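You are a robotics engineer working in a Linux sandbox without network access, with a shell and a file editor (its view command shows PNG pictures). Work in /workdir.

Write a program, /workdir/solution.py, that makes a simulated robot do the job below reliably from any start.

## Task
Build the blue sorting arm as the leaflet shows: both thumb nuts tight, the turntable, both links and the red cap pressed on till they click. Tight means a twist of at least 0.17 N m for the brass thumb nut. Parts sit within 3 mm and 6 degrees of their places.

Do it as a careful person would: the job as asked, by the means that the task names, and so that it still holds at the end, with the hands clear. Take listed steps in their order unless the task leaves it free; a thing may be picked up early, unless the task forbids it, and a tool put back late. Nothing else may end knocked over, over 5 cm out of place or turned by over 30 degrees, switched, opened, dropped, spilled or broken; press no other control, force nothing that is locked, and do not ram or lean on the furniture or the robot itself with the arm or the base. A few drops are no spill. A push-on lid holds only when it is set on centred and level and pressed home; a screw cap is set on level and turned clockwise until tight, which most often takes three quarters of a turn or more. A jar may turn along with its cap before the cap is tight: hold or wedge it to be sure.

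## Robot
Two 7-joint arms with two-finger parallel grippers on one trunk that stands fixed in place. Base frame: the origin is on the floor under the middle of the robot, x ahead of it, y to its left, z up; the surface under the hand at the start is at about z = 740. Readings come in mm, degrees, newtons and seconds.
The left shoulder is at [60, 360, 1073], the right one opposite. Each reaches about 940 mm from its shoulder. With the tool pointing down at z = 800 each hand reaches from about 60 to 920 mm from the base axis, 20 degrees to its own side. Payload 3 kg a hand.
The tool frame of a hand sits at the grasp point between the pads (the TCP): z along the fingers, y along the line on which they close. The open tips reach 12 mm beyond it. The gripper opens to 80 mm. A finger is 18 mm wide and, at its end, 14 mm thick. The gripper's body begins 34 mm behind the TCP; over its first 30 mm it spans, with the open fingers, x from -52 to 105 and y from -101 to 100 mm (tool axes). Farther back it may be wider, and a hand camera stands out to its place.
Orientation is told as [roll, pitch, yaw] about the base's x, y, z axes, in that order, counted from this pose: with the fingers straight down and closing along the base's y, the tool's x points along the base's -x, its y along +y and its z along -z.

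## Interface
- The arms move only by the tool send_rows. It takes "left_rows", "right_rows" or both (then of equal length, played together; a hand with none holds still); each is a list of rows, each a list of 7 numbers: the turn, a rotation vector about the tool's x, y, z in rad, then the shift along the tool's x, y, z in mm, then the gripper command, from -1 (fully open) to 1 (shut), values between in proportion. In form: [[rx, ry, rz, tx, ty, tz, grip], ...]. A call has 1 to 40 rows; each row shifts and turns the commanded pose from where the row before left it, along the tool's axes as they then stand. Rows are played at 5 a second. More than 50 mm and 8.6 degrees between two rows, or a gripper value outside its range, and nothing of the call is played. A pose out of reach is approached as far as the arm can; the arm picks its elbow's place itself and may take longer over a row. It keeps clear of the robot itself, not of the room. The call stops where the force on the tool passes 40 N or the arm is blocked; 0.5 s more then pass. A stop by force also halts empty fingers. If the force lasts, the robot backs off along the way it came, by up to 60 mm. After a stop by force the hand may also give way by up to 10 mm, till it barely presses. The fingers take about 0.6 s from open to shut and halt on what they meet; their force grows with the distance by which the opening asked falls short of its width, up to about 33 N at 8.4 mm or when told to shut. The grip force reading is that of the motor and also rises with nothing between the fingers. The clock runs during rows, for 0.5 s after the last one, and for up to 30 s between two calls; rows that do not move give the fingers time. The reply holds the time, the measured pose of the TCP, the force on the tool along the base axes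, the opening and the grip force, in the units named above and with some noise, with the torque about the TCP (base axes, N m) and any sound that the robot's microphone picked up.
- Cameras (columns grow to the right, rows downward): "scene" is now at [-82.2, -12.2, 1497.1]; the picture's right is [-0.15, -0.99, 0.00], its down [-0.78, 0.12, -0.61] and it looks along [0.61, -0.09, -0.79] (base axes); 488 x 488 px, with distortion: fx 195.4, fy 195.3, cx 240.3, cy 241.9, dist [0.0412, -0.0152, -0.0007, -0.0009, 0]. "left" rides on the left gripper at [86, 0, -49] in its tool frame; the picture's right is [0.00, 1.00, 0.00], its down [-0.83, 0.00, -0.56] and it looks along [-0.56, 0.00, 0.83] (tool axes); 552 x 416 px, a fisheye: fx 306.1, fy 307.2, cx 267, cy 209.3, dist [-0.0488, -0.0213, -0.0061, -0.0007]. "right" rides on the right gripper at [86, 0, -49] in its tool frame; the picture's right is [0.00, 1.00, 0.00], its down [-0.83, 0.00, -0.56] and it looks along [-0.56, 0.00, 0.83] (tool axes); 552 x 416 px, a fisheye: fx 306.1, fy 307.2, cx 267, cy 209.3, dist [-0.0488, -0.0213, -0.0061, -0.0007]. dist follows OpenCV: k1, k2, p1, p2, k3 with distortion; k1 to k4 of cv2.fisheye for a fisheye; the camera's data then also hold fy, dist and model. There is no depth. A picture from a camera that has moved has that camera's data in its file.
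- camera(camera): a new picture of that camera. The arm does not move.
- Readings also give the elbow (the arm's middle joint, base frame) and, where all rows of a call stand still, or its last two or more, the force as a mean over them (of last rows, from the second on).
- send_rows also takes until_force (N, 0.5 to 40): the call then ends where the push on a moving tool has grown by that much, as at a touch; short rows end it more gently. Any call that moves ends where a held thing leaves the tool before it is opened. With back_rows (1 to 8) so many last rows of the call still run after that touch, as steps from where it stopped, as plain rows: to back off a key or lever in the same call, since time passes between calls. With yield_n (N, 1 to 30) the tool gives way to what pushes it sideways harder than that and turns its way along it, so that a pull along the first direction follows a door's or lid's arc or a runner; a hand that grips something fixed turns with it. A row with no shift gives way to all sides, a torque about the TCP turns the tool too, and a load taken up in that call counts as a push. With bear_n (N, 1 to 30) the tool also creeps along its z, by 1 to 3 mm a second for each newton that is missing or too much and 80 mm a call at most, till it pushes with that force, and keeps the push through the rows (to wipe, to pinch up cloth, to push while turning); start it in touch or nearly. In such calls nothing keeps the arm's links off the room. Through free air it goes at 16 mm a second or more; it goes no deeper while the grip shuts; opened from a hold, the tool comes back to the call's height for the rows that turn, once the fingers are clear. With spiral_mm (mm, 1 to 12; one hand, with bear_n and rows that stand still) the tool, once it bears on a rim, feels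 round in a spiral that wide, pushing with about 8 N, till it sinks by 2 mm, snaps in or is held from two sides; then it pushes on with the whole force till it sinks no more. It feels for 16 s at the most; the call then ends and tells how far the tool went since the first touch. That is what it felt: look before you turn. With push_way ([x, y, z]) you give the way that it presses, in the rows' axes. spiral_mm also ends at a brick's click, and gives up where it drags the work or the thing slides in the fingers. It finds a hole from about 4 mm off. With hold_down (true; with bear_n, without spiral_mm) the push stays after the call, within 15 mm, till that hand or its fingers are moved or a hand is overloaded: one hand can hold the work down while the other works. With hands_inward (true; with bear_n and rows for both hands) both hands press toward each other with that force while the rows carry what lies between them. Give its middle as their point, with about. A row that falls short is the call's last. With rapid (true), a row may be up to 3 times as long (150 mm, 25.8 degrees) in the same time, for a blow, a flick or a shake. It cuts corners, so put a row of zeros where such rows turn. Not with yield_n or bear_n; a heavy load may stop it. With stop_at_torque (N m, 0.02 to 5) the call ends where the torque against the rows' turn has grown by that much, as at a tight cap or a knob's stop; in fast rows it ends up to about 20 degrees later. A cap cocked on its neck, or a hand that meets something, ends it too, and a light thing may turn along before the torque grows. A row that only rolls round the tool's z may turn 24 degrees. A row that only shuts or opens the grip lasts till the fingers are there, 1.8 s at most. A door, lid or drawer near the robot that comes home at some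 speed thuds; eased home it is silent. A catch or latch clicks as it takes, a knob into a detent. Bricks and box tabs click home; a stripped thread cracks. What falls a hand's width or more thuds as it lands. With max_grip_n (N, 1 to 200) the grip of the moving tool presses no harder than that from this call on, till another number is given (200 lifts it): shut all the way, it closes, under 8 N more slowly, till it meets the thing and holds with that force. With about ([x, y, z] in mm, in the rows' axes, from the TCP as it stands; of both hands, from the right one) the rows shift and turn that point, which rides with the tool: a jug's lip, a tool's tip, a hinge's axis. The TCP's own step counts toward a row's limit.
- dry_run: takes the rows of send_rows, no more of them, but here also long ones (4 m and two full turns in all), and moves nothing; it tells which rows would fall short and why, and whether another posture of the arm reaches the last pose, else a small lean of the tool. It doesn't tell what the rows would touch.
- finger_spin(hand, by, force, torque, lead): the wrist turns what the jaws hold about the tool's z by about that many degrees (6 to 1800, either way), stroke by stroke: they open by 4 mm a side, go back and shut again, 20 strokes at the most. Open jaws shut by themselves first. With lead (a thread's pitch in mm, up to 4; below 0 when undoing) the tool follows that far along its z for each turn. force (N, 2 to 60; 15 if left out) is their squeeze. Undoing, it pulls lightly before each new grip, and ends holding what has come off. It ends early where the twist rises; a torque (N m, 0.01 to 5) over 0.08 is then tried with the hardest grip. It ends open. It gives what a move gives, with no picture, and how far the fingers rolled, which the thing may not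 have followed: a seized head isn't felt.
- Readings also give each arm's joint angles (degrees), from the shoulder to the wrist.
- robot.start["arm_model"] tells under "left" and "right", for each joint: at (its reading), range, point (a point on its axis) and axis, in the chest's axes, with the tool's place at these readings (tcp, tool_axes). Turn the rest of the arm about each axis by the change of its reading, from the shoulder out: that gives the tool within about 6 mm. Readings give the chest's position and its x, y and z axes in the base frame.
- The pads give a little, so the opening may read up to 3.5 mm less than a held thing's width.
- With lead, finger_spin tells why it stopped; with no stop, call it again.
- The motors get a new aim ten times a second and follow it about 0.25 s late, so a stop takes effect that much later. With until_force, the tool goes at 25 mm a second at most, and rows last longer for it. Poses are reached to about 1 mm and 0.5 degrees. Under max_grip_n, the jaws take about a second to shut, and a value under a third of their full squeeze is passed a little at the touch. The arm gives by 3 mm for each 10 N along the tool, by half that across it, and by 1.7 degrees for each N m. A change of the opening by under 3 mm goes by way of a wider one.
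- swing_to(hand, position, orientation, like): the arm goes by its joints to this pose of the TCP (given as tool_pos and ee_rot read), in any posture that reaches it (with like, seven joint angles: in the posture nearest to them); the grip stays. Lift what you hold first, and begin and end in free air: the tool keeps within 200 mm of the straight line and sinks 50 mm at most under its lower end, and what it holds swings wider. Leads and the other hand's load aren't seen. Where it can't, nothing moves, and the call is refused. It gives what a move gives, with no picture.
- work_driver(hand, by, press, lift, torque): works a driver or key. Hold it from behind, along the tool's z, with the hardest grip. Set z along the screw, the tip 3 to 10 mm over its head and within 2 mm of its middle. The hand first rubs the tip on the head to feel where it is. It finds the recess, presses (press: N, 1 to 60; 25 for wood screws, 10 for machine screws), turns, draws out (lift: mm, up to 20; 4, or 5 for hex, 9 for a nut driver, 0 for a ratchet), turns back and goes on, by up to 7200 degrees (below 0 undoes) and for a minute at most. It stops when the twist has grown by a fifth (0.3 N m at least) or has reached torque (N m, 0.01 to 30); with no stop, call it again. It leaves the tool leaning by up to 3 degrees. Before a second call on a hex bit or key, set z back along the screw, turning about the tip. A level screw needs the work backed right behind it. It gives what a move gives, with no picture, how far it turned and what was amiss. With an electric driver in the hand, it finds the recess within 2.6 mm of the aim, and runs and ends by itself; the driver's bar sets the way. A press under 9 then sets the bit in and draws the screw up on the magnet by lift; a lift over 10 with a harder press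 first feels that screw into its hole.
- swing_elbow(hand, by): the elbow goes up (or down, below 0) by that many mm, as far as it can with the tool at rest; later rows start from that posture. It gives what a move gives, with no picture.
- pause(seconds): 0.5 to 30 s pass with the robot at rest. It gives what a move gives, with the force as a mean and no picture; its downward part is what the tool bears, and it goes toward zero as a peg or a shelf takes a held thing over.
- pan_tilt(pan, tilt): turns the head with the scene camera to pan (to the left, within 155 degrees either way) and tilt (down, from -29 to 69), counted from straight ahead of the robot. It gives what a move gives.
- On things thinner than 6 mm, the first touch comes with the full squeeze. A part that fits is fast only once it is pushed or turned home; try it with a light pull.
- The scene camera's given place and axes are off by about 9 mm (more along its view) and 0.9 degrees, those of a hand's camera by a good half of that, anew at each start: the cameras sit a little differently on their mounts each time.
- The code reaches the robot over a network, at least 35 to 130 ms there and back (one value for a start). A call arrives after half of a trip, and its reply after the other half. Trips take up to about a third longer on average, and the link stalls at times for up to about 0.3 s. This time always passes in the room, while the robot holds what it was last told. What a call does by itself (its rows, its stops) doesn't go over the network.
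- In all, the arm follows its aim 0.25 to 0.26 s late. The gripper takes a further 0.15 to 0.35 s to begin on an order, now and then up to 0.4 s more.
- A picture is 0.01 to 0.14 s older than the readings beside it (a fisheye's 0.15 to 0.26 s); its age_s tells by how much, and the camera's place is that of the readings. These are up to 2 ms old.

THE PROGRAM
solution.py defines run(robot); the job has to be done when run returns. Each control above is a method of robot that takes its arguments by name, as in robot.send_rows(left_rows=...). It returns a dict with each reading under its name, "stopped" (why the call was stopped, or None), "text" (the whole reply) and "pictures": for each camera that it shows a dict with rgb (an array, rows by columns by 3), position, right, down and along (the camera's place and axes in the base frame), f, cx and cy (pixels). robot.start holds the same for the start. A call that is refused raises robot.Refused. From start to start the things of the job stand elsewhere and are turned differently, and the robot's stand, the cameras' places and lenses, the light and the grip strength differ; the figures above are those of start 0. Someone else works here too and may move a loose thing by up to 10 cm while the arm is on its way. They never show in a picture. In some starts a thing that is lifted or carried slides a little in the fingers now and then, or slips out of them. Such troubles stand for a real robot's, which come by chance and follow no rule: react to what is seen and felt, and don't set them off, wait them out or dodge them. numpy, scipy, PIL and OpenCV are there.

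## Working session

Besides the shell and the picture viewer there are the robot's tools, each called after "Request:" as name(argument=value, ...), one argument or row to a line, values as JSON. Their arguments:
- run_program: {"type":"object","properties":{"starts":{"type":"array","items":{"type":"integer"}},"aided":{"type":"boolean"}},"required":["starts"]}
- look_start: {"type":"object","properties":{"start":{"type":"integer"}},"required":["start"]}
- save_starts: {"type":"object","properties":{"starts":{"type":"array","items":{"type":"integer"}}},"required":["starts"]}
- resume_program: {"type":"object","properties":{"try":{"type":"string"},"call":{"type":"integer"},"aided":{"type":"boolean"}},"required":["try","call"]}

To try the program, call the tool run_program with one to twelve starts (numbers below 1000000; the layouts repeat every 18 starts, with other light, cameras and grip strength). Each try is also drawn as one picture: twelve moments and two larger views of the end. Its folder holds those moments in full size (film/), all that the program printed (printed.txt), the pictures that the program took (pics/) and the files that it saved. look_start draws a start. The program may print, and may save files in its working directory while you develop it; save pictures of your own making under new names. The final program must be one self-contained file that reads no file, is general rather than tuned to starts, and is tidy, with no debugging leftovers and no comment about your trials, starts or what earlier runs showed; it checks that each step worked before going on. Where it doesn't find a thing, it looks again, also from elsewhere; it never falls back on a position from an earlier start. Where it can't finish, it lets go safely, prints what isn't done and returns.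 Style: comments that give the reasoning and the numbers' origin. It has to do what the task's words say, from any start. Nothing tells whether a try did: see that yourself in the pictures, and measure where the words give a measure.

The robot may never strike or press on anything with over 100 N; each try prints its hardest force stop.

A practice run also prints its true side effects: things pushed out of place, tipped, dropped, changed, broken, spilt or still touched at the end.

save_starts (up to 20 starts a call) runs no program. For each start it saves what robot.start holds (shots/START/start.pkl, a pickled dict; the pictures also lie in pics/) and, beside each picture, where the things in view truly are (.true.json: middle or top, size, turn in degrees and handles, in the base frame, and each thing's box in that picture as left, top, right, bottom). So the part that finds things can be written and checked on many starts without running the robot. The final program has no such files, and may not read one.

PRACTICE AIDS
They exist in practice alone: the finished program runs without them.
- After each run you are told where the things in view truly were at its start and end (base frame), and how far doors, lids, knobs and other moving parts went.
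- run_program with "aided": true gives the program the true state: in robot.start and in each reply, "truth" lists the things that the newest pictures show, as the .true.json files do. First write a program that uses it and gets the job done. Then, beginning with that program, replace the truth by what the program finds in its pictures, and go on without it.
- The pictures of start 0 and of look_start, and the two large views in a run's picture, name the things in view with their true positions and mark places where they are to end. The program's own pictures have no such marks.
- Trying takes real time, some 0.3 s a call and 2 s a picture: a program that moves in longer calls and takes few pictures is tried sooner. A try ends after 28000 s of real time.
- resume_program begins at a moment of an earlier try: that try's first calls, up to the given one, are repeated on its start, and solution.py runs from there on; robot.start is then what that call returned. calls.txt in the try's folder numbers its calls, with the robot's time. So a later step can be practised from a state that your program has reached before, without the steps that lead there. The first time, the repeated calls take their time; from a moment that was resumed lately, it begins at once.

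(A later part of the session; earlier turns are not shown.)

```bash
cd /workdir; cat src/60_eyes.py
```

```text
# --------------------------------------------------------------------------------------------
# Looking
# --------------------------------------------------------------------------------------------

ALLOWED = np.array([3.0, 6.0])   # mm and degrees by which a part may be off its place, from the task


def pointing(place, yaw=0, pitch=0):
    """A tool pose with level fingers; a positive pitch lifts the camera."""
    return shift(place) @ spin(Z, yaw) @ spin(Y, pitch) @ POINTING_DOWN


class Eyes:
    """Takes the hand cameras where they see well, and keeps the room's things up to date."""

    def __init__(self, room):
        self.room = room
        self.active = room.arms[0]   # the arm at work; the other is parked
        self.build_views = []        # the latest pictures of the build

    def use(self, arm):
        self.park(self.room.other(arm))
        self.active = arm

    def park(self, arm):
        parking = self.room.parking(arm)
        if not arm.near(parking, 30, 10) and not self.room.travel(arm, parking):
            raise Trouble(f'the {arm.side} hand has no clear way out')

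    def picture(self, arm):
        rgb = arm.robot.camera(camera=arm.side)['pictures'][arm.side]['rgb']
        return View(rgb, arm.camera, arm.pose, [a.hand(a is arm) for a in self.room.arms])

    def look(self, arm, points, distance, earlier=(), but=None, turned=0):
        """A picture of the points from about that distance, from another side than the earlier views.

        turned: by how much the hand should also be turned from those views.  None if there is no way.
        """
        room, camera, target = self.room, arm.camera, points.mean(0)
        # The fingers fill the lower third of the picture, so the target is put above the middle.
        spots = [apply(camera.mount, reach * camera.rays(camera.centre + pixel))
                 for pixel in ((0, -55), (-100, -40), (100, -40)) for reach in (distance, 1.35 * distance)]
        turns = [pointing(target, yaw, pitch) for yaw in range(-180, 180, 20) for pitch in (-35, -18, 0, 20)]
        tools = np.array([turn @ shift(-spot) for turn in turns for spot in spots])
        joints, spare = arm.chain.solve(tools)
        eyes = (tools @ camera.mount)[:, :3, 3]
        cost = (np.degrees(abs(joints - arm.joints)).sum(1) / 200 + np.maximum(20 - spare, 0) / 20
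                + 3 * np.log(norm(eyes - target)))
        for view in earlier:
            cost += np.maximum(45 - angle(eyes - target, view.eye - target), 0) / 12
            cost += np.maximum(turned - angle(tools[:, :3, 1], view.tool[:3, 1]), 0) / 20
        free = np.flatnonzero(spare > 3)
        if len(free):
            free = free[room.gaps(arm, tools[free], joints[free]) > 14]
        blocking = [t for t in room.things(but) if t is not room.board] + [room.other(arm).hand(False)]
        ranked = []
        for i in sorted(free, key=lambda i: cost[i]):
            if len(ranked) < 20 or cost[i] < ranked[4][0]:
                hand = Thing(arm.hand(True).shape, tools[i])
                ranked = sorted([*ranked, (cost[i] + 6 * hidden(points, eyes[i], [hand, *blocking]).mean(), i)])
        return next((self.picture(arm) for _, i in ranked[:20] if room.travel(arm, tools[i])), None)

    def close_views(self, points, distance, but=None, count=2, earlier=()):
        """The earlier pictures and some more of the points, all from different sides, by the arm that is better placed."""
        def effort(arm):
            return abs(norm(points.mean(0) - arm.chain.shoulder) - 500) - 120 * (arm is self.active)

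        views, count = [*earlier], len(earlier) + count
        for arm in sorted(self.room.arms, key=effort):
            self.use(arm)
            while len(views) < count and (view := self.look(arm, points, distance, views, but)):
                views.append(view)
            if len(views) == count:
                return views
        raise Trouble('there is no place to look from')

    def overviews(self, arm, places):
        """Pictures from high above the places, with the camera lifted so as to look nearly straight down."""
        self.use(arm)
        views = []
        for x, y in places:
            poses = [pointing((x - back, y, TABLE + 310), 0, pitch) for back, pitch in ((0, 15), (50, 0), (110, -15))]
            if any(self.room.travel(arm, pose) for pose in poses):
                views.append(self.picture(arm))
        return views

    def sweep(self, arm):
        """Overviews of the arm's half of the board and the table beside it."""
        side = np.sign(arm.chain.shoulder[1])
        return self.overviews(arm, apply(self.room.base.pose, [(-40, 330 * side, 0), (0, 60 * side, 0)])[:, :2])

    def survey(self):
        """Find the base, calibrate both cameras on it, and find the parts."""
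        room, views = self.room, []
        for thing in (room.base, *room.parts):
            thing.pose = None
        for arm in room.arms[::-1]:
            side = np.sign(arm.chain.shoulder[1])
            for place in ((560, 200 * side), (500, 0), (660, 60 * side), (450, 400 * side)):
                if room.base.pose is None:
                    views = self.overviews(arm, [place])
                    room.base.pose = seek_base(views) if views else None
        if room.base.pose is None:
            raise Trouble('the base is not to be found')
        self.follow_base()
        room.leaflet.pose = seek_leaflet(views, room.board.pose)
        close = []
        for arm in room.arms[::-1]:
            views += self.sweep(arm)
            # Views with the hand turned different ways tell the mount's error from the base's place.
            own = []
            while len(own) < 4 and (view := self.look(arm, room.base.marks + Z, 200, own, room.base, 60)):
                own.append(view)
            close += own
        cameras = [arm.camera for arm in room.arms]
        fit([room.base], views + close, [], (10, 10, 0.3, 0.1, 0.1, 3), (24, 18, 14, 10, 8, 6, 4, 3, 2, 2, 2),
            cameras=cameras)
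        if any(agreement(room.base, [v for v in views + close if v.camera is c], [])[0] < 0.6 for c in cameras):
            raise Trouble('the cameras do not agree on the base')
        self.follow_base()
        room.leaflet.pose = seek_leaflet(views, room.board.pose)
        self.build_views = close[-2:]

        racked = [part for part in room.parts if part.rack is not None]
        for part in racked:
            part.pose = room.board.pose @ part.rack
        for part in racked:
            if refine(part, nearest_views(views + close, part.middle, 4), room.things(part), (3, 3, 1, 3, 3, 3)) < 0.5:
                part.pose = None
        doubtful = []
        for part in sorted(room.lost(), key=lambda p: (p.kind.colour == 'steel', -p.shape.radius)):
            _, share, part.pose = self.candidates(part, views + close, room.board.middle, 520)[0]
            if part.pose is not None and share < 0.7:
                doubtful.append(part)
        for part in doubtful:
            self.measure(part)
        self.find_lost()

    def follow_base(self):
        self.room.board.pose = self.room.racks.pose = self.room.base.pose

    def candidates(self, part, views, middle, reach, floor=None):
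        """Poses that the views suggest for a part, as search gives them, the best first."""
        room, known, found = self.room, self.room.things(part), [(-math.inf, 0, None)]
        for place in patches(part.kind, views, known, room.board.pose, middle, reach, floor or TABLE + MAT):
            if not any(share > 0.65 and norm(apply(pose, part.shape.middle) - place) < part.shape.radius
                       for _, share, pose in found):
                found.append(search(part.kind, views, known, place, floor or room.floor(place), room.nests(part)))
        return sorted(found, key=lambda f: -f[0])

    def find_lost(self):
        """Look for each lost part where it was last seen, then all over the table."""
        room, wide = self.room, []
        for part in room.lost():
            last = part.last_seen
            if last is not None:
                spot = np.array([*last[:2], TABLE + 20])
                views = self.close_views(spot + 40 * np.vstack([np.eye(3, 3), -np.eye(2, 3)]), 230, count=3)
                self.recheck(views)
                # A part that fell over the build may have come to rest on top of it.
                floors = [None] + [TABLE + h for h in (55, 85, 115) if norm(spot - room.base.middle) < 170]
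                found = sorted((f for floor in floors for f in self.candidates(part, views, spot, 200, floor)),
                               key=lambda f: -f[0])
                if self.confirm(part, found):
                    continue
            wide = wide or [view for arm in room.arms for view in self.sweep(arm)]
            part.missing = not self.confirm(part, self.candidates(part, wide, room.board.middle, 600))

    def confirm(self, part, candidates):
        for _, share, pose in candidates[:3]:
            if share > 0.35:
                part.pose = pose
                if self.measure(part):
                    return True
        return False

    def measure(self, part):
        """Take two close pictures of a loose part and fit its pose; False, and the part lost, if it isn't there."""
        room, kind, start = self.room, part.kind, part.pose
        views = self.close_views(part.marks, 130 + part.shape.radius, part)
        known, place, floor = room.things(part), part.middle, max(part.bottom, TABLE)
        if part.rack is not None:
            racked = room.board.pose @ part.rack
            if np.less(apart(kind.nearest(start, racked), racked, kind.centre), (6, 12)).all():
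                part.pose = racked
                if refine(part, views, known, (2, 2, 0.3, 1.5, 1.5, 2), racked) > 0.55:
                    return True
        part.pose = start
        refine(part, views, known, FREE, start)
        share, length = agreement(part, views, known)
        found = [search(kind, views, known, place, floor if floor > TABLE + 25 else room.floor(place), room.nests(part))]
        if plausible(kind, part.pose, views, known):
            found.append((merit(share, length), share, part.pose))
        _, share, pose = max(found, key=lambda f: f[0])
        if share < 0.5:
            part.lose(place)
            return False
        # A part that is all but at rest on the floor is taken to be so, unless the pictures object.
        part.pose = kind.levelled(pose)
        part.pose = shift(0, 0, room.floor(part.middle) - part.bottom) @ part.pose
        if np.greater(apart(kind.nearest(part.pose, pose), pose, kind.centre), (3, 9)).any() \
                or refine(part, views, known, (3, 3, 0.05, 0.05, 0.05, 5)) < share - 0.04:
            part.pose = pose
        if kind is CAP:
            self.tell_ends(part, views)
        part.pose, part.missing = kind.rolled(part.pose), False
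        return True

    def tell_ends(self, cap, views):
        """The cap's outline is the same both ways up; look till an end shows which way it lies."""
        known = self.room.things(cap)
        while abs(sum(hole_votes(cap.pose, views, known))) < 0.05 and len(views) < 5:
            views = self.close_views(cap.marks, 130, cap, 1, views)
        if sum(hole_votes(cap.pose, views, known)) < 0:
            cap.pose = cap.pose @ spin(Y, 180, cap.shape.middle)

    def shown(self, part, views):
        """The share of a known part's edges that the views show about where it should be, and their length."""
        trial, known = Thing(part.shape, part.pose), self.room.things(part)
        fit([trial], views, known, (3, 3, 0.7, 1.5, 1.5, 4), (4, 3, 2))
        return agreement(trial, views, known, 1.5)

    def check(self, view, part):
        """Just before a grip: are the part and its loose neighbours still where they were measured?"""
        room, measured, middle = self.room, part.pose, part.middle
        for other in room.parts:
            if other.pose is not None and not other.fitted and norm(other.middle - middle) < 170 \
                    and view.sees(other.marks).mean() > 0.7:
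                share, length = self.shown(other, [view])
                if length > 60 and share < 0.35 and (other.kind.colour == 'steel' or colour_share(
                        other.kind, other.pose, [view], room.things(other)) < 0.4):
                    other.lose()
        if room.lost():
            raise Trouble(f'the {room.lost()[0].name} is not where it was')
        trial = Thing(part.shape, measured)
        share = refine(trial, [view], room.things(part), (3, 3, 0.3, 0.5, 0.5, 5))
        distance, turn = apart(part.kind.nearest(trial.pose, measured), measured, part.kind.centre)
        if share < 0.4 or distance > 2.5 or turn > 5:
            raise Trouble('it has moved since it was measured')

    def recheck(self, views):
        """A part that only rests in its place can be knocked out by later work: verify any that the views miss."""
        for part in self.room.parts:
            if part.fitted and not part.fast:
                share, length = self.shown(part, views)
                if length > 200 and share < 0.45:
                    self.verify(part)

    def measure_build(self, views):
        """Fit the base and all that is on it as one body, since the board slides under some 14 N."""
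        room, built = self.room, self.room.built()
        others, before = [t for t in room.things() if t not in built], [t.pose for t in built]
        found = []
        for play, reaches in ((2, (4, 3, 2, 2)), (12, (24, 16, 10, 6, 4, 3, 2, 2))):
            if not found or found[0][0] < 0.55:
                for thing, pose in zip(built, before):
                    thing.pose = pose
                fit(built, views, others, (play, play, 0.1, 0.05, 0.05, play / 3), reaches)
                found.append((agreement(room.base, views, built[1:] + others)[0] - play / 200, [t.pose for t in built]))
        for thing, pose in zip(built, max(found, key=lambda f: f[0])[1]):
            thing.pose = pose
        if apart(room.base.pose, before[0])[0] > 3:
            for part in room.parts:
                if part in others and part.bottom > TABLE + MAT / 2:
                    part.pose = room.base.pose @ inv(before[0]) @ part.pose
        self.follow_base()

    def measure_mates(self, part, views):
        for mate in part.mates:
            fit([mate], views, self.room.things(mate), (1, 1, 0.3, 1, 1, 1), (3, 2, 2))

    def measure_hold(self, arm, thorough=False):
        """See how the part sits in the fingers; where it may have slid, the other hand's camera looks too."""
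        room, part, gripped = self.room, arm.part, arm.pose @ arm.hold
        views, known = [self.picture(arm)], room.things()
        part.pose = gripped
        share = refine(part, views, known, (1.5, 0.3, 1.5, 1, 3, 1), arm.pose)
        rival, pose = slid(part, gripped, arm.pose, views, known)
        if (thorough or share < 0.5 or (rival > share and apart(pose, part.pose, part.kind.centre)[0] > 3)
                or np.greater(apart(part.kind.nearest(part.pose, gripped), gripped, part.kind.centre), (2, 3)).any()):
            if second := self.second_view(room.other(arm), part, views):
                share, part.pose = slid(part, gripped, arm.pose, views + [second], known)
            elif rival > share + 0.04:
                share, part.pose = rival, pose
        if share < 0.37:
            part.pose = gripped
        arm.hold = inv(arm.pose) @ part.pose
        views[0].hands.append(Thing(part.shape, part.pose))
        return views[0]

    def second_view(self, arm, part, earlier):
        """A picture of a held part by the idle hand, from as near as the other hand lets it come; or None."""
        try:
            return self.look(arm, part.marks, 170 + part.shape.radius, earlier) or self.look(arm, part.marks, 320, earlier)
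        except Trouble:
            return None
        finally:
            self.park(arm)

    def verify(self, part, raised=0):
        """Look whether a part sits in its place, or so many mm above it; one that doesn't counts as loose again."""
        room, views = self.room, []
        part.fitted = False
        for leeway in (1, part.leeway):
            views = self.build_views = self.close_views(part.marks, 140 + part.shape.radius, part, earlier=views)
            self.measure_build(views)
            self.measure_mates(part, views)
            part.pose = goal = room.goal(part, raised)
            seen = refine(part, views, room.things(part), (2.5, 2.5, 2.5, 3, 3, 3), goal) > 0.45
            part.pose = part.kind.nearest(part.pose, goal)
            if seen and (room.off_goal(part, raised) < leeway * ALLOWED).all():
                part.fitted = True
                return True
        if not seen:
            part.lose(apply(goal, part.shape.middle))
        return False
```

```bash
cd /workdir; cat src/70_grips.py src/75_plan.py
```

```text
# --------------------------------------------------------------------------------------------
# Choosing a grip
# --------------------------------------------------------------------------------------------

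BACK = 56.0    # drawn back by this, the fingertips are 10 mm clear of anything that fits before the palm
SPARE = 8.0    # by how much the fingers open wider than the part


class Grips:
    """Ways to hold a part: tool poses in the part's axes, with the width held and a cost."""

    def __init__(self, tools, widths, costs):
        self.tools, self.widths, self.costs = np.array(tools), np.array(widths, float), np.array(costs, float)

    def tilts(self, shape, poses, slack=0):
        """For each pose of the part and each grip, how far the hand leans; infinite if too far, or into the floor."""
        floor = min(Thing(shape, poses[0]).bottom, TABLE + MAT)
        ups, index = np.unique(poses[:, 2].round(5), axis=0, return_inverse=True)
        heights = (ups @ self.tools).swapaxes(0, 1)
        tilts = np.degrees(np.arccos(np.clip(-heights[..., 2], -1, 1)))
        fits = tilts < 76 + 5 * slack
        lowest = (heights[fits, :3] @ hand_corners(hand_boxes(0, 20)).T).min(1) + heights[fits, 3]
        fits[fits] = lowest > floor + 0.3 - slack
        return np.where(fits, tilts, np.inf)[index.ravel()]

    def usable(self, shape, poses):
        kept = np.isfinite(self.tilts(shape, poses)).any(0)
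        return Grips(self.tools[kept], self.widths[kept], self.costs[kept])


@functools.lru_cache(maxsize=None)
def all_grips(kind):
    """Each of the kind's holds, from every 15 degrees round its closing axis, with the pads more or less on it."""
    offsets = np.array(list(itertools.product((0, -3, 3, -5.5, 5.5, -8, 8), [0], (0, 2, 4, 6, 8, 10, 11.5))))
    plane = np.array(list(itertools.product(np.arange(-20.5, 21), [0], np.arange(-20.5, 21))))
    found = []
    for point, axis, width, cost in kind.holds:
        first = shift(point) @ align(Y, axis)
        faces = [kind.shape.inside(apply(first, plane + k * (width / 2 - 0.9) * Y)) for k in BOTH]
        contact = apply(first, plane[faces[0] & faces[1]])   # square millimetres where both pads would bear
        for turn, over in itertools.product(range(0, 360, 15), (0, 180)):
            tool = first @ spin(Y, turn) @ spin(Z, over)
            local = apply(inv(tool), contact) + offsets[:, None]
            areas = ((abs(local[..., 0]) < 9) & (abs(local[..., 2] - 0.5) < 11.5)).sum(1)
            found += [(tool @ shift(-offset), width, cost + 40 / (area + 5) + abs(offset) @ (0.22, 0, 0.07))
                      for offset, area in zip(offsets, areas) if area >= 10]
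    return Grips(*zip(*found))


class Station:
    """A place where the part is taken or set down, in any of some poses, with the cost of each grip there.

    out: the way the part goes from there, or comes.  Costs are first guessed from the tool's tilt,
    and only the promising ones are worked out.  A grip that is already taken is judged less strictly.
    """

    def __init__(self, room, arm, part, grips, poses, out, prices=0, taking=False):
        self.room, self.arm, self.part, self.grips, self.out, self.taking = room, arm, part, grips, out, taking
        self.poses, self.slack = poses, 2.0 * (arm.part is part)
        self.costs = grips.tilts(part.shape, poses, self.slack) / (40 if taking else 20) + np.reshape(prices, (-1, 1))
        for tool in arm.shunned:
            local = np.linalg.inv(poses) @ tool
            parallel = np.tensordot(local[:, :3, :3], grips.tools[:, :3, :3], [(1, 2)] * 2) > 2.85
            self.costs += 1.5 * parallel * (norm(local[:, None, :3, 3] - grips.tools[:, :3, 3]) < 12)
        self.known = np.isinf(self.costs)

    def points(self):
        return self.room.cloud(self.poses[:, :3, 3], 190 + 2 * self.part.shape.radius, self.part)

    def parked(self):
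        other = self.room.other(self.arm)
        return other.chain.solve(self.room.parking(other)[None])[0][0]

    def work_out(self, columns):
        """Replace the best guesses for some grips by their true costs."""
        rows = np.argsort(np.where(self.known[:, columns], np.inf, self.costs[:, columns]), 0)[:12]
        rows, columns = (a[~self.known[rows, columns]] for a in np.broadcast_arrays(rows, columns))
        self.known[rows, columns] = True
        for width in np.unique(self.grips.widths[columns]):
            which = self.grips.widths[columns] == width
            grips = self.grips.tools[columns[which]]
            self.costs[rows[which], columns[which]] += self.cost(self.poses[rows[which]] @ grips, grips, width)

    def cost(self, tools, grips, width):
        """The price of narrow gaps and of joints near their limits; infinite where the hand doesn't fit or reach."""
        room, chain = self.room, self.arm.chain
        costs, left = np.zeros(len(tools)), np.arange(len(tools))

        def charge(test, least, ample, price):
            nonlocal left
            if len(left):
                margin = test(left) + self.slack
                costs[left] += np.where(margin < least, np.inf, price * np.maximum(1 - margin / ample, 0))
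                left = left[margin >= least]

        opened, shut = hand_boxes(width, width + SPARE, BACK), hand_boxes(width, width)
        points = self.points[norm(self.points - tools[:, :3, 3].mean(0)) < 200 + np.ptp(tools[:, :3, 3], axis=0).max()]
        charge(lambda i: room.corner_gap(tools[i], hand_corners(opened)), 0.3, 2, 0.4)
        if self.taking:   # all of the part but the faces that are held
            charge(lambda i: hand_gap(grips[i], hand_boxes(width + 6, width + SPARE, BACK), self.part.shape.cloud), 1.2, 3, 1)
        charge(lambda i: hand_gap(tools[i], opened, points), 1.0, 6, 2)
        for share in (0.4, 1):
            charge(lambda i: hand_gap(shift(share * self.out) @ tools[i], shut, points), 1.0, 4, 1)
        joints = np.zeros((len(tools), 7))

        def reach(i):
            joints[i], spare = chain.solve(tools[i])
            ends = (tools[i] @ shift(-BACK * Z), shift(self.out) @ tools[i])
            return np.min([spare] + [chain.solve(end, joints[i])[1] for end in ends], 0)

        charge(reach, 4, 25, 2)
        charge(lambda i: room.link_gap(self.arm, joints[i], self.parked), 8, 25, 1)
        return costs + 0.6 * ((joints[:, 6] - chain.middle[6]) / chain.span[6]) ** 2

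    def best(self, column):
        """The tool's pose and the part's for a grip."""
        pose = self.poses[self.costs[:, column].argmin()]
        return pose @ self.grips.tools[column], pose


def best_grip(grips, stations, limit=math.inf):
    """The total cost and number of a grip within 0.5 of the cheapest, or None if there is none under the limit."""
    columns = np.arange(len(grips.costs))
    while True:
        totals = grips.costs + sum(s.costs.min(0) for s in stations)
        settled = np.all([s.known[s.costs.argmin(0), columns] for s in stations], 0)
        done, open_ = np.where(settled, totals, np.inf), np.where(settled, np.inf, totals)
        best = done.min(initial=math.inf)
        if open_.min(initial=math.inf) >= min(best - 0.5, limit):
            return (best, done.argmin()) if best < limit else None
        batch = np.argsort(open_)[:60]
        for station in stations:
            batch = batch[~settled[batch] & (grips.costs[batch] + sum(s.costs[:, batch].min(0) for s in stations) < limit)]
            station.work_out(batch)
# --------------------------------------------------------------------------------------------
# Planning a carry
# --------------------------------------------------------------------------------------------

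HOVER = 26.0   # room under a carried part when it is looked at, enough for one that has slid in the fingers

# pose: the part's, as the grip takes it, which may be any that looks alike.
Carry = collections.namedtuple('Carry', 'cost arm tool pose width berth')


class Berth:
    """Where a part is to be put: its poses there with their prices, the way in, and for how far it is guided."""

    def __init__(self, poses, prices=0, way=-Z, lead=0, final=False):
        self.poses, self.prices, self.way, self.lead, self.final = poses, prices, way, lead, final

    def station(self, room, arm, part, grips):
        return Station(room, arm, part, grips, self.poses, -self.way * (self.lead + HOVER), self.prices)


class Planner:
    """Plans for one part, as the room stands now."""

    def __init__(self, room, part):
        self.room, self.part, self.kind = room, part, part.kind
        # A link looks the same from both sides, but unless it has fallen it keeps facing as it was laid out.
        self.alike = self.kind.alike[:1 if self.kind is LINK and self.kind.steepness(part.pose) < 45 else None]
        goal = room.goal(part, part.thread)
        self.home = Berth(goal @ self.alike, 0, goal[:3, :3] @ part.place[:3, :3].T @ part.way,
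                          part.lead - part.thread, final=True)
        # The move that frees it: up, unless it is half way home.
        self.out = (HOVER + 20) * (-self.home.way if room.off_goal(part)[0] < part.lead + 2 else Z)

    def spots(self):
        """Level places on the board and beside it, with room for a leaning hand and in easy reach; near ones first."""
        room, radius = self.room, self.part.shape.radius
        grid = np.array(list(itertools.product(range(-200, 101, 10), range(-520, 481, 10), [0])), float)
        edge = (abs(grid - BOARD.middle) - (BOARD.high - BOARD.low) / 2)[:, :2].max(1)
        grid[edge > 0, 2] = -MAT
        grid = apply(room.board.pose, grid[(abs(edge) > radius + 10) & (grid[:, 0] > radius - 210)])
        grid = grid[room.slab_gap(grid + (radius + 5) * Z, False) > radius + 4]
        points = room.cloud(grid, 250, self.part)
        free = cKDTree(points[points[:, 2] > TABLE + MAT + 1, :2]).query(grid[:, :2])[0] - radius
        stretch = np.min([abs(norm(grid - arm.chain.shoulder) - 600) for arm in room.arms], 0)
        worth, found = np.where(free > 10, np.minimum(free, 110) - 0.2 * stretch, -np.inf), []
        while len(found) < 4 and np.isfinite(worth.max()):
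            found.append(grid[worth.argmax()])
            worth[norm(grid - found[-1]) < 150] = -np.inf
        return sorted(found, key=lambda spot: norm(spot - self.part.middle))

    def stopover(self, spot, rest, yaws=YAWS):
        """A berth on the floor.  The hand can't tilt far there, so the part may be let go leaning, if it falls back."""
        kind, leans = self.kind, [(X, 0)]
        corners, height = apply(rest, kind.shape.corners), apply(rest, kind.centre)[2]
        for toward in (X, -X, Y, -Y):
            tipping = math.degrees(math.atan((corners[corners[:, 2] < 0.5] @ toward).max() / height))
            leans += [(np.cross(Z, toward), lean) for lean in (8, 16, 24) if lean < 0.7 * tipping]
        poses = shift(spot) @ yaws[:, None] @ np.array([kind.grounded(spin(*lean) @ rest) for lean in leans])
        return Berth(poses.reshape(-1, 4, 4), np.tile([lean / 8 for _, lean in leans], len(yaws)))

    def rests(self, steepest):
        return sorted((r for r in self.kind.rests if self.kind.steepness(r) <= steepest), key=self.kind.steepness)

    def racks(self):
        return [] if self.part.rack is None else [Berth(self.room.board.pose @ self.part.rack @ self.alike, 1, lead=20)]

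    def uprighter(self, pose, spots):
        """Berths in which the part would stand clearly more upright than at a pose."""
        steepest = self.kind.steepness(pose) - 35
        return [self.stopover(spot, rest) for rest in self.rests(steepest) for spot in spots] + (self.racks() if steepest > 0 else [])

    def carry(self, pose, berths, limit=math.inf):
        """The cheapest carry from a pose to one of the berths, or None."""
        room, part, plan, poses = self.room, self.part, None, pose @ self.alike
        grips = all_grips(self.kind).usable(part.shape, poses)
        for arm in sorted(room.arms, key=lambda arm: norm(pose[:3, 3] - arm.chain.shoulder)):
            taking = Station(room, arm, part, grips, poses, self.out, taking=True)
            for berth in berths:
                if found := best_grip(grips, [taking, berth.station(room, arm, part, grips)], limit):
                    plan, limit = Carry(found[0], arm, *taking.best(found[1]), grips.widths[found[1]], berth), found[0] - 0.3
        return plan

    def detour(self, steepest):
        """A carry to a stopover, with the part so turned there that the next carry takes it home or more upright."""
        for rest, spot in itertools.product(self.rests(steepest), self.spots):
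            onward, plan, limit = [self.home, *self.uprighter(rest, [spot])], None, math.inf
            for yaws in [YAWS] if self.kind.round and abs(rest[2, 2]) > 0.99 else YAWS[:, None]:
                berth = self.stopover(spot, rest, yaws)
                if (first := self.carry(self.part.pose, [berth], limit - 3)) \
                        and (second := self.carry(berth.poses[0], onward, limit - first.cost)):
                    plan, limit = first, first.cost + second.cost - 0.5
            if plan:
                return plan
        return None

    def next_carry(self):
        """Straight home if a fair grip allows it; else to a place where the part stands more upright, or more freely."""
        pose, steepness = self.part.pose, self.kind.steepness(self.part.pose)
        return (self.carry(pose, [self.home], 9) or self.carry(pose, self.uprighter(pose, []), 9)
                or self.detour(steepness - 35) or self.carry(pose, [self.home])
                or self.carry(pose, self.uprighter(pose, self.spots)) or self.detour(steepness + 20))

    def anywhere(self):
        """Berths for the part in the fingers; at worst it is put down as it hangs, from a little height."""
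        berths = self.racks()
        hanging = self.kind.grounded(frame(self.part.pose[:3, :3]))
        for i, spot in enumerate(self.spots):
            for rest in self.kind.rests:
                berths.append(self.stopover(spot, rest))
                berths[-1].prices += i + self.kind.steepness(rest) / 20
            berths += [Berth(shift(spot + height * Z) @ YAWS @ hanging, 10 + i + height) for height in (0, 8, 20)]
        return berths


def berthing(room, arm, berths):
    """The cheapest (berth, part's pose there) for the part in the fingers, or None."""
    grips, plan, limit = Grips([inv(arm.hold)], [round(arm.held_width + 0.5)], [0]), None, math.inf
    for berth in berths:
        station = berth.station(room, arm, arm.part, grips)
        if found := best_grip(grips, [station], limit):
            limit, plan = found[0], (berth, station.best(0)[1])
    return plan
```

```bash
cd /workdir; cat src/80_job.py; cat dev/log.py
```

```text
# --------------------------------------------------------------------------------------------
# The job
# --------------------------------------------------------------------------------------------

PITCH = 1.0    # the nuts go down by 1 mm a turn
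ATTEMPTS = 12  # carries for one part, stopovers included


class Job:
    def __init__(self, robot):
        self.room = Room([Arm(robot, side) for side in ('left', 'right')])
        self.eyes = Eyes(self.room)
        self.twist = 0.25   # N m for the nuts: half as much again as the 0.17 that the task asks for

    def go(self, arm, pose):
        self.eyes.use(arm)
        if not self.room.travel(arm, pose):
            raise Trouble(f'the {arm.side} hand has no clear way there')

    def reach_for(self, arm, part, tool, width):
        """Bring the open fingers round a part, looking once more on the way."""
        arm.shunned.append(tool)
        arm.asked = width + SPARE
        self.go(arm, tool @ shift(-BACK * Z))
        try:
            self.eyes.check(self.eyes.picture(arm), part)
        except Trouble:
            arm.shunned.pop()
            raise
        arm.glide(tool @ shift(-4 * Z), 5, until_force=4)
        if not arm.stopped:
            arm.settle(tool @ shift(-4 * Z), 1.0)
            arm.glide(tool, 2, until_force=4)
        if not arm.near(tool, 3, 3):
            arm.glide(arm.aim @ shift(-BACK * Z))
            raise Trouble('the fingers met something on their way to it')
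        arm.shunned.pop()

    def take(self, part, carry, out):
        _, arm, tool, pose, width, _ = carry
        self.reach_for(arm, part, tool, width)
        arm.open(0)
        arm.send(still=2)
        # By the task, the opening may read up to 3.5 mm less than the width held.
        if not max(width - 4, 2) < arm.opening < width + 2:
            arm.shunned.append(tool)
            self.let_go(arm, width)
            raise Trouble(f'the fingers did not close on its {width:.0f} mm')
        # The pads have centred and squared it; the hand's miss remains along them.
        miss = untwist(inv(arm.pose) @ tool) * (1, 0, 1, 0, 1, 0)
        arm.part, arm.hold, arm.held_width = part, twist(miss) @ inv(tool) @ pose, arm.opening
        part.fitted = part.fast = False
        arm.glide(shift(out) @ arm.aim, 5, until_force=12)
        if arm.stopped:
            arm.shunned.append(tool)
            self.let_go(arm, width)
            raise Trouble('it is caught on something')

    def let_go(self, arm, width):
        if arm.part:
            arm.part.pose, arm.part = arm.pose @ arm.hold, None
        arm.open(width + SPARE)
        arm.send(still=1)
        arm.glide(arm.aim @ shift(-BACK * Z))

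    def bring(self, arm, berths, thorough):
        """Carry the held part to just before a berth and look at it there; returns the berth and its pose in it."""
        for _ in range(3):
            plan = berthing(self.room, arm, berths)
            if not plan:
                break
            berth, pose = plan
            hover = shift(-berth.way * (berth.lead + HOVER)) @ pose
            self.go(arm, hover @ inv(arm.hold))
            # The hand's own camera sees a link edge on, and so may not tell that it has sunk.
            view = self.eyes.measure_hold(arm, thorough or arm.part.kind is LINK)
            if np.less(apart(arm.pose @ arm.hold, hover), (5, 5)).all():
                if berth.final:
                    self.eyes.measure_mates(arm.part, self.eyes.build_views + [view])
                return berth, pose
        raise Trouble('the hand can not bring it there as it is held')

    def seat(self, arm, entry, home):
        """Feel the held part along the way between two tool poses; returns how far short of the end it stays."""
        way = unit(home[:3, 3] - entry[:3, 3])

        def short():
            return (home[:3, 3] - arm.pose[:3, 3]) @ way

        arm.glide(entry, 5, until_force=4)
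        if not arm.stopped:
            arm.settle(entry)
        for _ in range(4):
            arm.glide(shift(way * (short() + 2)) @ arm.aim, 2, until_force=3)
            before = short()
            if arm.clicked or before < 1.5:
                break
            # A plain push first: a spiral drags the work about when the part is already in its slot.
            arm.bear(way, 6)
            if short() > max(before - 1.5, 2.5) and not arm.clicked:
                arm.bear(way, 6, spiral_mm=3)
            if short() > before - 1.5 or short() < 1.5:
                break
        return short()

    def press(self, arm, entry, home):
        """Set a part on its upright shaft and press it till it clicks; whether it did."""
        if self.seat(arm, entry, home) < 5:
            for force in (8, 13, 18):
                if not arm.clicked:
                    arm.bear(-Z, force)
        return arm.clicked

    def push_on(self, arm, entry, home):
        """Push a link onto its level shaft till it clicks; whether it did.

        The loose stack under the shaft gives way at 1 N, leaning by 3/4 of a degree for each mm and
        lifting the shaft's tip.  So depth tells nothing, and the link has to lean and rise along.
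        The click takes 2 N, while 6 N lever the side plate up: with no click at 3.5, another aim is tried.
        """
        way = unit(home[:3, 3] - entry[:3, 3])
        across, hole = np.cross(Z, way), apply(home @ arm.hold, LINK_HOLE)
        for aside, up in ((0, 1.2), (0, 2.8), (1.6, 1.6), (-1.6, 1.6), (0, -0.3)):
            aim = shift(aside * across + up * Z)
            arm.glide(aim @ entry, 4, until_force=6)
            if arm.stopped:
                break
            arm.settle(aim @ entry)
            for depth in (-3, -1.5, 0, 1.5, 3, 4, 5, 6, 7, 8):
                if not arm.clicked and -arm.force @ way < 3.5:
                    beyond = max(depth + 1.3, 0)
                    arm.glide(aim @ shift(depth * way + 0.08 * beyond * Z) @ spin(across, 0.75 * beyond, hole) @ home, 2)
            if arm.clicked:
                arm.glide(aim @ shift(-0.6 * Z) @ home, 2)
                break
        return arm.clicked

    def insert(self, arm, berth, pose):
        """One go at sliding the held part into a berth; where it fails, the part is drawn back."""
        part = arm.part
        entry = shift(-berth.way * (berth.lead + 3)) @ pose
        if berth.final:
            entry, pose = (part.kind.nearest(self.room.goal(part, back), pose) for back in (part.lead + 3, part.thread))
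        entry, home = entry @ inv(arm.hold), pose @ inv(arm.hold)
        clicks, arm.clicked = berth.final and part.clicks, False
        if clicks:
            done = (self.push_on if part.kind is LINK else self.press)(arm, entry, home)
        else:   # half of the shortest guided way, 6 mm, tells a part that is in from one that stands on the rim
            done = self.seat(arm, entry, home) < 3
        if not done:
            farthest = arm.pose
            arm.glide(shift(-3 * berth.way) @ farthest)   # the push ends first, lest that pass for a pull
            arm.glide(shift(-berth.way * HOVER) @ entry, 4, until_force=10)
            if not arm.stopped:
                return False
            arm.glide(farthest, 3, until_force=10)   # it holds against a pull, so it is on after all
        part.fast = clicks
        return True

    def lower(self, arm, pose):
        """Set the held part down by touch."""
        arm.glide(shift(4 * Z) @ pose @ inv(arm.hold), 4, until_force=3)
        if not arm.stopped:
            arm.glide(shift(-HOVER * Z) @ arm.aim, 2, until_force=3)

    def put(self, arm, berths):
        """Put the held part in a berth and let go; True if that was its final place."""
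        for again in (False, True, True):
            berth, pose = self.bring(arm, berths, again)
            if not berth.lead:
                self.lower(arm, pose)
            if not berth.lead or self.insert(arm, berth, pose):
                self.let_go(arm, arm.held_width + 0.5)
                return berth.final
        arm.part.balked = berth.final
        raise Trouble('it does not go in')

    def free_hands(self):
        for arm in self.room.arms:
            if arm.part:
                self.eyes.measure_hold(arm)
                self.put(arm, Planner(self.room, arm.part).anywhere())

    def tighten(self, nut):
        """Screw a nut down from straight above, with the fingertips 2 mm short of its underside."""
        room = self.room
        grips = Grips([shift(0, 0, 14.2) @ POINTING_DOWN], [24.5], [0])
        nut.pose = shift(0, 0, max(nut.pose[2, 3] - room.goal(nut)[2, 3], 0)) @ room.goal(nut)
        stations = [Station(room, arm, nut, grips, nut.pose @ NUT.alike, HOVER * Z) for arm in room.arms]
        found = [(best[0] - 0.5 * (s.arm is self.eyes.active), s) for s in stations if (best := best_grip(grips, [s]))]
        if not found:
            raise Trouble('no hand reaches it from straight above')
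        station = min(found, key=lambda f: f[0])[1]
        arm = station.arm
        self.reach_for(arm, nut, station.best(0)[0], 24.5)
        arm.settle(station.best(0)[0])
        # Fingers that roll without taking the nut along must not run down onto the clamp plate.
        lowest = room.goal(nut)[2, 3] + 12.3
        for _ in range(4):
            turns = min((arm.pose[2, 3] - lowest) / PITCH, 3)
            if turns > 0.3 and not arm.stopped:
                # A lighter squeeze slips on the tight nut before the twist is felt to rise.
                arm.read(arm.robot.finger_spin(hand=arm.side, by=360 * turns, force=30, torque=self.twist, lead=PITCH))
                arm.aim, arm.asked = arm.pose, arm.opening
        tight = 'torque asked for' in arm.stopped
        arm.glide(arm.aim @ shift(-BACK * Z))
        if not tight:
            self.twist = max(self.twist - 0.02, 0.2)   # a weak grip may slip short of it
            raise Trouble('it did not come tight')

    def attempt(self, part):
        """One carry of the part, to its place or to a stopover."""
        eyes = self.eyes
        part.missing = False
        eyes.find_lost()
        if part.pose is None or not eyes.measure(part):
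            raise Trouble('it is not to be seen')
        if not self.is_on(part):
            planner = Planner(self.room, part)
            carry = planner.next_carry()
            if not carry:
                part.lose()   # it may have been seen wrongly
                raise Trouble('there is no grip on it')
            self.take(part, carry, planner.out)
            if not self.put(carry.arm, [carry.berth]):
                return
            if not eyes.verify(part, part.thread):
                raise Trouble('it does not sit in its place')
        if part.thread:
            part.fitted = False
            self.tighten(part)
            if not eyes.verify(part):
                raise Trouble('it is tight, but not down on the clamp plate')
        part.pose, part.fitted = part.kind.nearest(part.pose, self.room.goal(part)), True

    def is_on(self, part):
        """Whether a part needs no more carrying: a nut is on its stud, another in its place and clicked if it should."""
        if part.thread:
            off = apply(inv(self.room.goal(part)), part.pose[:3, 3])
            return norm(off[:2]) < 4 and off[2] < part.thread + 3 and part.kind.steepness(part.pose) < 15
        return part.fast == part.clicks and (self.room.off_goal(part) < (part.leeway if part.fast else 1) * ALLOWED).all()

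    def advance(self, part):
        """One step toward having a part in its place."""
        room, eyes = self.room, self.eyes
        self.free_hands()
        if part.balked:   # the fault may be with what it goes into
            part.balked = False
            if not all([eyes.verify(mate) for mate in part.mates]):
                raise Trouble('what it goes on is out of place')
        self.attempt(part)
        if part.fitted:
            for arm in room.arms:
                arm.shunned.clear()
            last = all(part.fitted for part in room.parts)
            eyes.recheck(eyes.close_views(room.base.marks + 60 * Z, 260) if last else eyes.build_views)

    def next_part(self):
        """The first part in the leaflet's order that is not in its place, or None.

        The clamp plate can wedge on the studs with one end up.  The nut on that end draws it flat,
        while the other would lock it so: hence the nut over the higher end goes first.
        """
        room = self.room
        left = [part for part in room.parts if not part.fitted]
        if left and left[0].kind is NUT:
            up = next(part for part in room.parts if part.kind is PLATE).pose[:3, 2]
            return min((part for part in left if part.kind is NUT), key=lambda nut: room.goal(nut)[:3, 3] @ up)
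        return left[0] if left else None

    def build(self):
        """Work on one part after the other, till none is left or one has used up its attempts."""
        attempts = collections.Counter()
        while (part := self.next_part()) and attempts[part] < ATTEMPTS:
            attempts[part] += 1
            succeeds(part.name, self.advance, part)

    def finish(self):
        """Set down what is still held, and take both hands clear."""
        any(succeeds('setting down', self.free_hands) for _ in range(3))
        for arm in self.room.arms:
            any(succeeds('clearing the hands', self.eyes.park, arm) for _ in range(3))


def succeeds(what, action, *arguments):
    """Whether an action goes through.  After a Trouble, a refused call or any other fault the robot stands still."""
    try:
        action(*arguments)
    except Exception as fault:
        print(f'{what}: {fault}')
        return False
    return True


def run(robot):
    job = Job(robot)
    if any(succeeds('looking round', job.eyes.survey) for _ in range(3)):
        job.build()
    job.finish()
    left = [part.name for part in job.room.parts if not part.fitted]
    print('Not done: ' + ', '.join(left) if left else 'The sorting arm is built.')
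# ---- dev tail: logging and saving of views
import pickle, time, os, traceback, builtins
LOG = open('log.txt', 'w')
CLOCK = [0.0]; TRUTH = [None]
np.set_printoptions(suppress=True, linewidth=200, precision=1)
def log(*a):
    builtins.print(f'[{CLOCK[0]:6.1f}]', *a, file=LOG, flush=True)
def print(*a):
    log('PRINT', *a); builtins.print(*a)
def p6(T):
    return None if T is None else np.r_[T[:3, 3], Rotation.from_matrix(T[:3, :3]).as_euler('xyz', degrees=True)].round(1)
def d6(T):
    return untwist(T) * np.repeat([1, 180 / math.pi], 3)
SHOTS = []
class Tap:
    def __init__(s, r): s.r = r; s.start = r.start; s.Refused = r.Refused; s.last = None; s.n = 0
    def __getattr__(s, k):
        f = getattr(s.r, k)
        def g(**kw):
            s.n += 1
            out = f(**kw)
            if k == 'camera': s.last = out
            CLOCK[0] = out.get('clock', CLOCK[0])
            if out.get('truth'): TRUTH[0] = out['truth']
            side = kw.get('hand') or ('left' if 'left_rows' in kw else 'right')
            opts = {a: b for a, b in kw.items() if a in ('until_force', 'bear_n', 'spiral_mm', 'yield_n', 'by')}
            if k != 'dry_run' and k != 'camera' and (out.get('stopped') or out.get('heard') or 'bear_n' in opts or 'by' in opts):
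                log(f'      #{s.n}', opts, np.array(out[side + '_tool_pos']), 'F', np.array(out[side + '_force']), 'o', out[side + '_opening'],
                    str(out.get('stopped') or '').replace('the force on the tool changed by as much as was asked', 'touch')[:70].split(';')[0], 'HEARD ' + str(out['heard']) if out.get('heard') else '',
                    out.get('fingers rolled', ''))
            if k == 'dry_run' and 'every row' not in out['text']: log('      dry', out['text'][:150])
            return out
        return g
WORDS = {'large servo': 'large servo', 'clamp plate': 'clamp', 'thumb nut': 'nut', 'turntable': 'turntable', 'side plate': 'side', 'small servo': 'small', 'bridge': 'bridge', 'link': 'link', 'electromagnet': 'electro', 'wooden head': 'head', 'forearm': 'forearm', 'red cap': 'cap'}
def true(part, pose=None):
    pose = part.pose if pose is None else pose
    ts = [t for t in TRUTH[0] or [] if WORDS[part.kind.name] in t['name']]
    if not ts or pose is None: return ''
    m = apply(pose, part.shape.middle); t = min(ts, key=lambda t: norm(m - t['centre']))
    return f"err {m - t['centre']} tilt {angle(pose[:3, 2], Z):.0f}/{t['tilt']} yaw {bearing(pose[:3, 0]):.0f}/{t['yaw'] + 90:.0f}"
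def wrap(cls, name, before=None, after=None):
    f = getattr(cls, name)
    def g(self, *a, **k):
        if before: before(self, *a, **k)
        out = f(self, *a, **k)
        if after: after(out, self, *a, **k)
        return out
    setattr(cls, name, g)
def shot(v, self, arm):
    r = arm.robot.last; v.number = len(SHOTS)
    SHOTS.append(dict(side=arm.side, call=arm.robot.n, tool=arm.pose, given=arm.camera.given, mount=arm.camera.mount, truth=r.get('truth'), tag=traceback.extract_stack()[-3].name + '/' + traceback.extract_stack()[-5].name,
                      pic={k: x for k, x in r['pictures'][arm.side].items() if k != 'rgb'}, arms=[(a.opening, a.pose) for a in self.room.arms], holds=[a.part and a.hold for a in self.room.arms],
                      flags=[(p.fitted, p.fast) for p in self.room.parts], poses=[t.pose for t in (self.room.base, self.room.board, self.room.racks, self.room.leaflet, *self.room.parts)]))
    pickle.dump(SHOTS, open('shots.pkl', 'wb'))
wrap(Eyes, 'picture', None, shot)
SHARES = []
_refine = refine
def refine(*a, **k):
    SHARES.append(_refine(*a, **k)); return SHARES[-1]
def surveyed(out, self):
    log('base', p6(self.room.base.pose), 'leaflet', p6(inv(self.room.base.pose) @ self.room.leaflet.pose))
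    for p in self.room.parts:
        if p.rack is None or p.pose is None or p.kind is FOREARM: log('  ', p.name, p6(p.pose))
wrap(Eyes, 'survey', None, surveyed)
wrap(Eyes, 'measure', None, lambda out, s, p: log(f'  measure v{len(SHOTS) - 1}', p.name, out, f'{SHARES[-1]:.2f}', p6(p.pose), true(p)))
wrap(Eyes, 'verify', None, lambda out, s, p, raised=0: log(f'  verify v{len(SHOTS) - 1}', out, f'{SHARES[-1]:.2f}', p.pose is not None and d6(inv(s.room.base.pose @ p.place) @ p.pose), true(p), 'base', p6(s.room.base.pose)[[0, 1, 5]]))
H = [None]
wrap(Eyes, 'measure_hold', lambda s, a, t=0: (H.__setitem__(0, a.hold), SHARES.clear()), lambda out, s, a, t=0: log(f'  hold v{len(SHOTS) - 1}', np.round([SHARES[0], max(SHARES[-3:])], 2).tolist(), len(SHARES) > 4 and 'TWO' or '', 'change', np.r_[apply(a.hold, a.part.kind.centre) - apply(H[0], a.part.kind.centre), d6(a.hold @ inv(H[0]))[3:]], true(a.part)))
wrap(Eyes, 'find_lost', lambda s: s.room.lost() and log('  find', [(p.name, p.last_seen) for p in s.room.lost()]))
wrap(Job, 'advance', lambda s, p: log('==', p.name, f'#{s.room.arms[0].robot.n}'))
wrap(Job, 'take', lambda s, p, c, out: log('  take', c.arm.side, 'w', c.width, 'tcp', (inv(c.pose) @ c.tool)[:3, 3], 'tilt %.0f yaw %.0f cost %.1f' % (angle(c.tool[:3, 2], -Z), bearing(-c.tool[:3, 0]), c.cost),
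                                          'home' if c.berth.final else f'STOPOVER {c.berth.poses[0][:3, 3]} steep {p.kind.steepness(c.berth.poses[0]):.0f}'),
     lambda out, s, p, c, o: log('  taken o', c.arm.opening, 'miss', d6(c.arm.hold @ inv(inv(c.tool) @ c.pose))))
wrap(Job, 'seat', lambda s, a, entry, home: log('  seat at', p6(home @ a.hold), 'tilt %.0f' % angle(a.pose[:3, 2], -Z), f'#{a.robot.n}'),
     lambda out, s, a, entry, home: log(f'  seated short {out:.1f}', 'click' if a.clicked else '', d6(inv(home @ a.hold) @ a.pose @ a.hold)))
wrap(Job, 'press', None, lambda out, s, a, entry, home: log('  pressed', 'click' if a.clicked else 'NO CLICK', d6(inv(home @ a.hold) @ a.pose @ a.hold)))
PUSH = []
def pushed(out, s, a, entry, home):
    log('  pushed', 'click' if a.clicked else 'NO CLICK', ' '.join(PUSH[1:])); PUSH.clear()
def glided(out, a, pose, step=8, **k):
    if PUSH:
        d = apply(inv(PUSH[0][0]), apply(a.pose @ a.hold, LINK_HOLE)) - LINK_HOLE; way = PUSH[0][1]
        PUSH.append(('\n         ' if step > 3 else '') + '%.1f,%.1f/%.1f%s' % (d @ PUSH[0][0][:3, :3].T @ way, d[2], -a.force @ way, '!' * a.clicked))
wrap(Job, 'push_on', lambda s, a, entry, home: (PUSH.clear(), PUSH.append((home @ a.hold, unit(home[:3, 3] - entry[:3, 3])))), pushed)
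wrap(Arm, 'glide', None, glided)
wrap(Job, 'insert', None, lambda out, s, a, berth, pose: out or log('  INSERT FAILED'))
wrap(Job, 'lower', None, lambda out, s, a, pose: log('  lowered', d6(inv(pose) @ a.pose @ a.hold), 'tilt %.0f' % angle(a.pose[:3, 2], -Z)))
wrap(Arm, 'swing', None, lambda out, s, q: log('      swing', s.side, out, np.degrees(q).round(), s.stopped))
wrap(Eyes, 'shown', None, lambda out, s, p, v: out[0] < 0.55 and out[1] > 60 and log('      shown', p.name, f'{out[0]:.2f} {out[1]:.0f}'))
def succeeds(what, action, *arguments):
    try: action(*arguments)
    except Exception as fault:
        print(f'{what}: {fault}')
        if not isinstance(fault, Trouble): log('Error', traceback.format_exc())
        return False
    return True
_play = Arm.play
def play(self, poses, **options):
    _play(self, poses, **options)
    d = apart(self.pose, self.aim)
    if not options and (d[0] > 8 or d[1] > 4) and len(poses) < 40: log('      lag', self.side, len(poses), np.round(d, 1), np.degrees(self.joints).round())
Arm.play = play
_run = run
def run(robot):
    try: _run(Tap(robot))
    except Exception:
        log(traceback.format_exc()); builtins.print(traceback.format_exc()[-600:])
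    log('end, cpu', round(time.process_time()), 'pictures', len(SHOTS))
```

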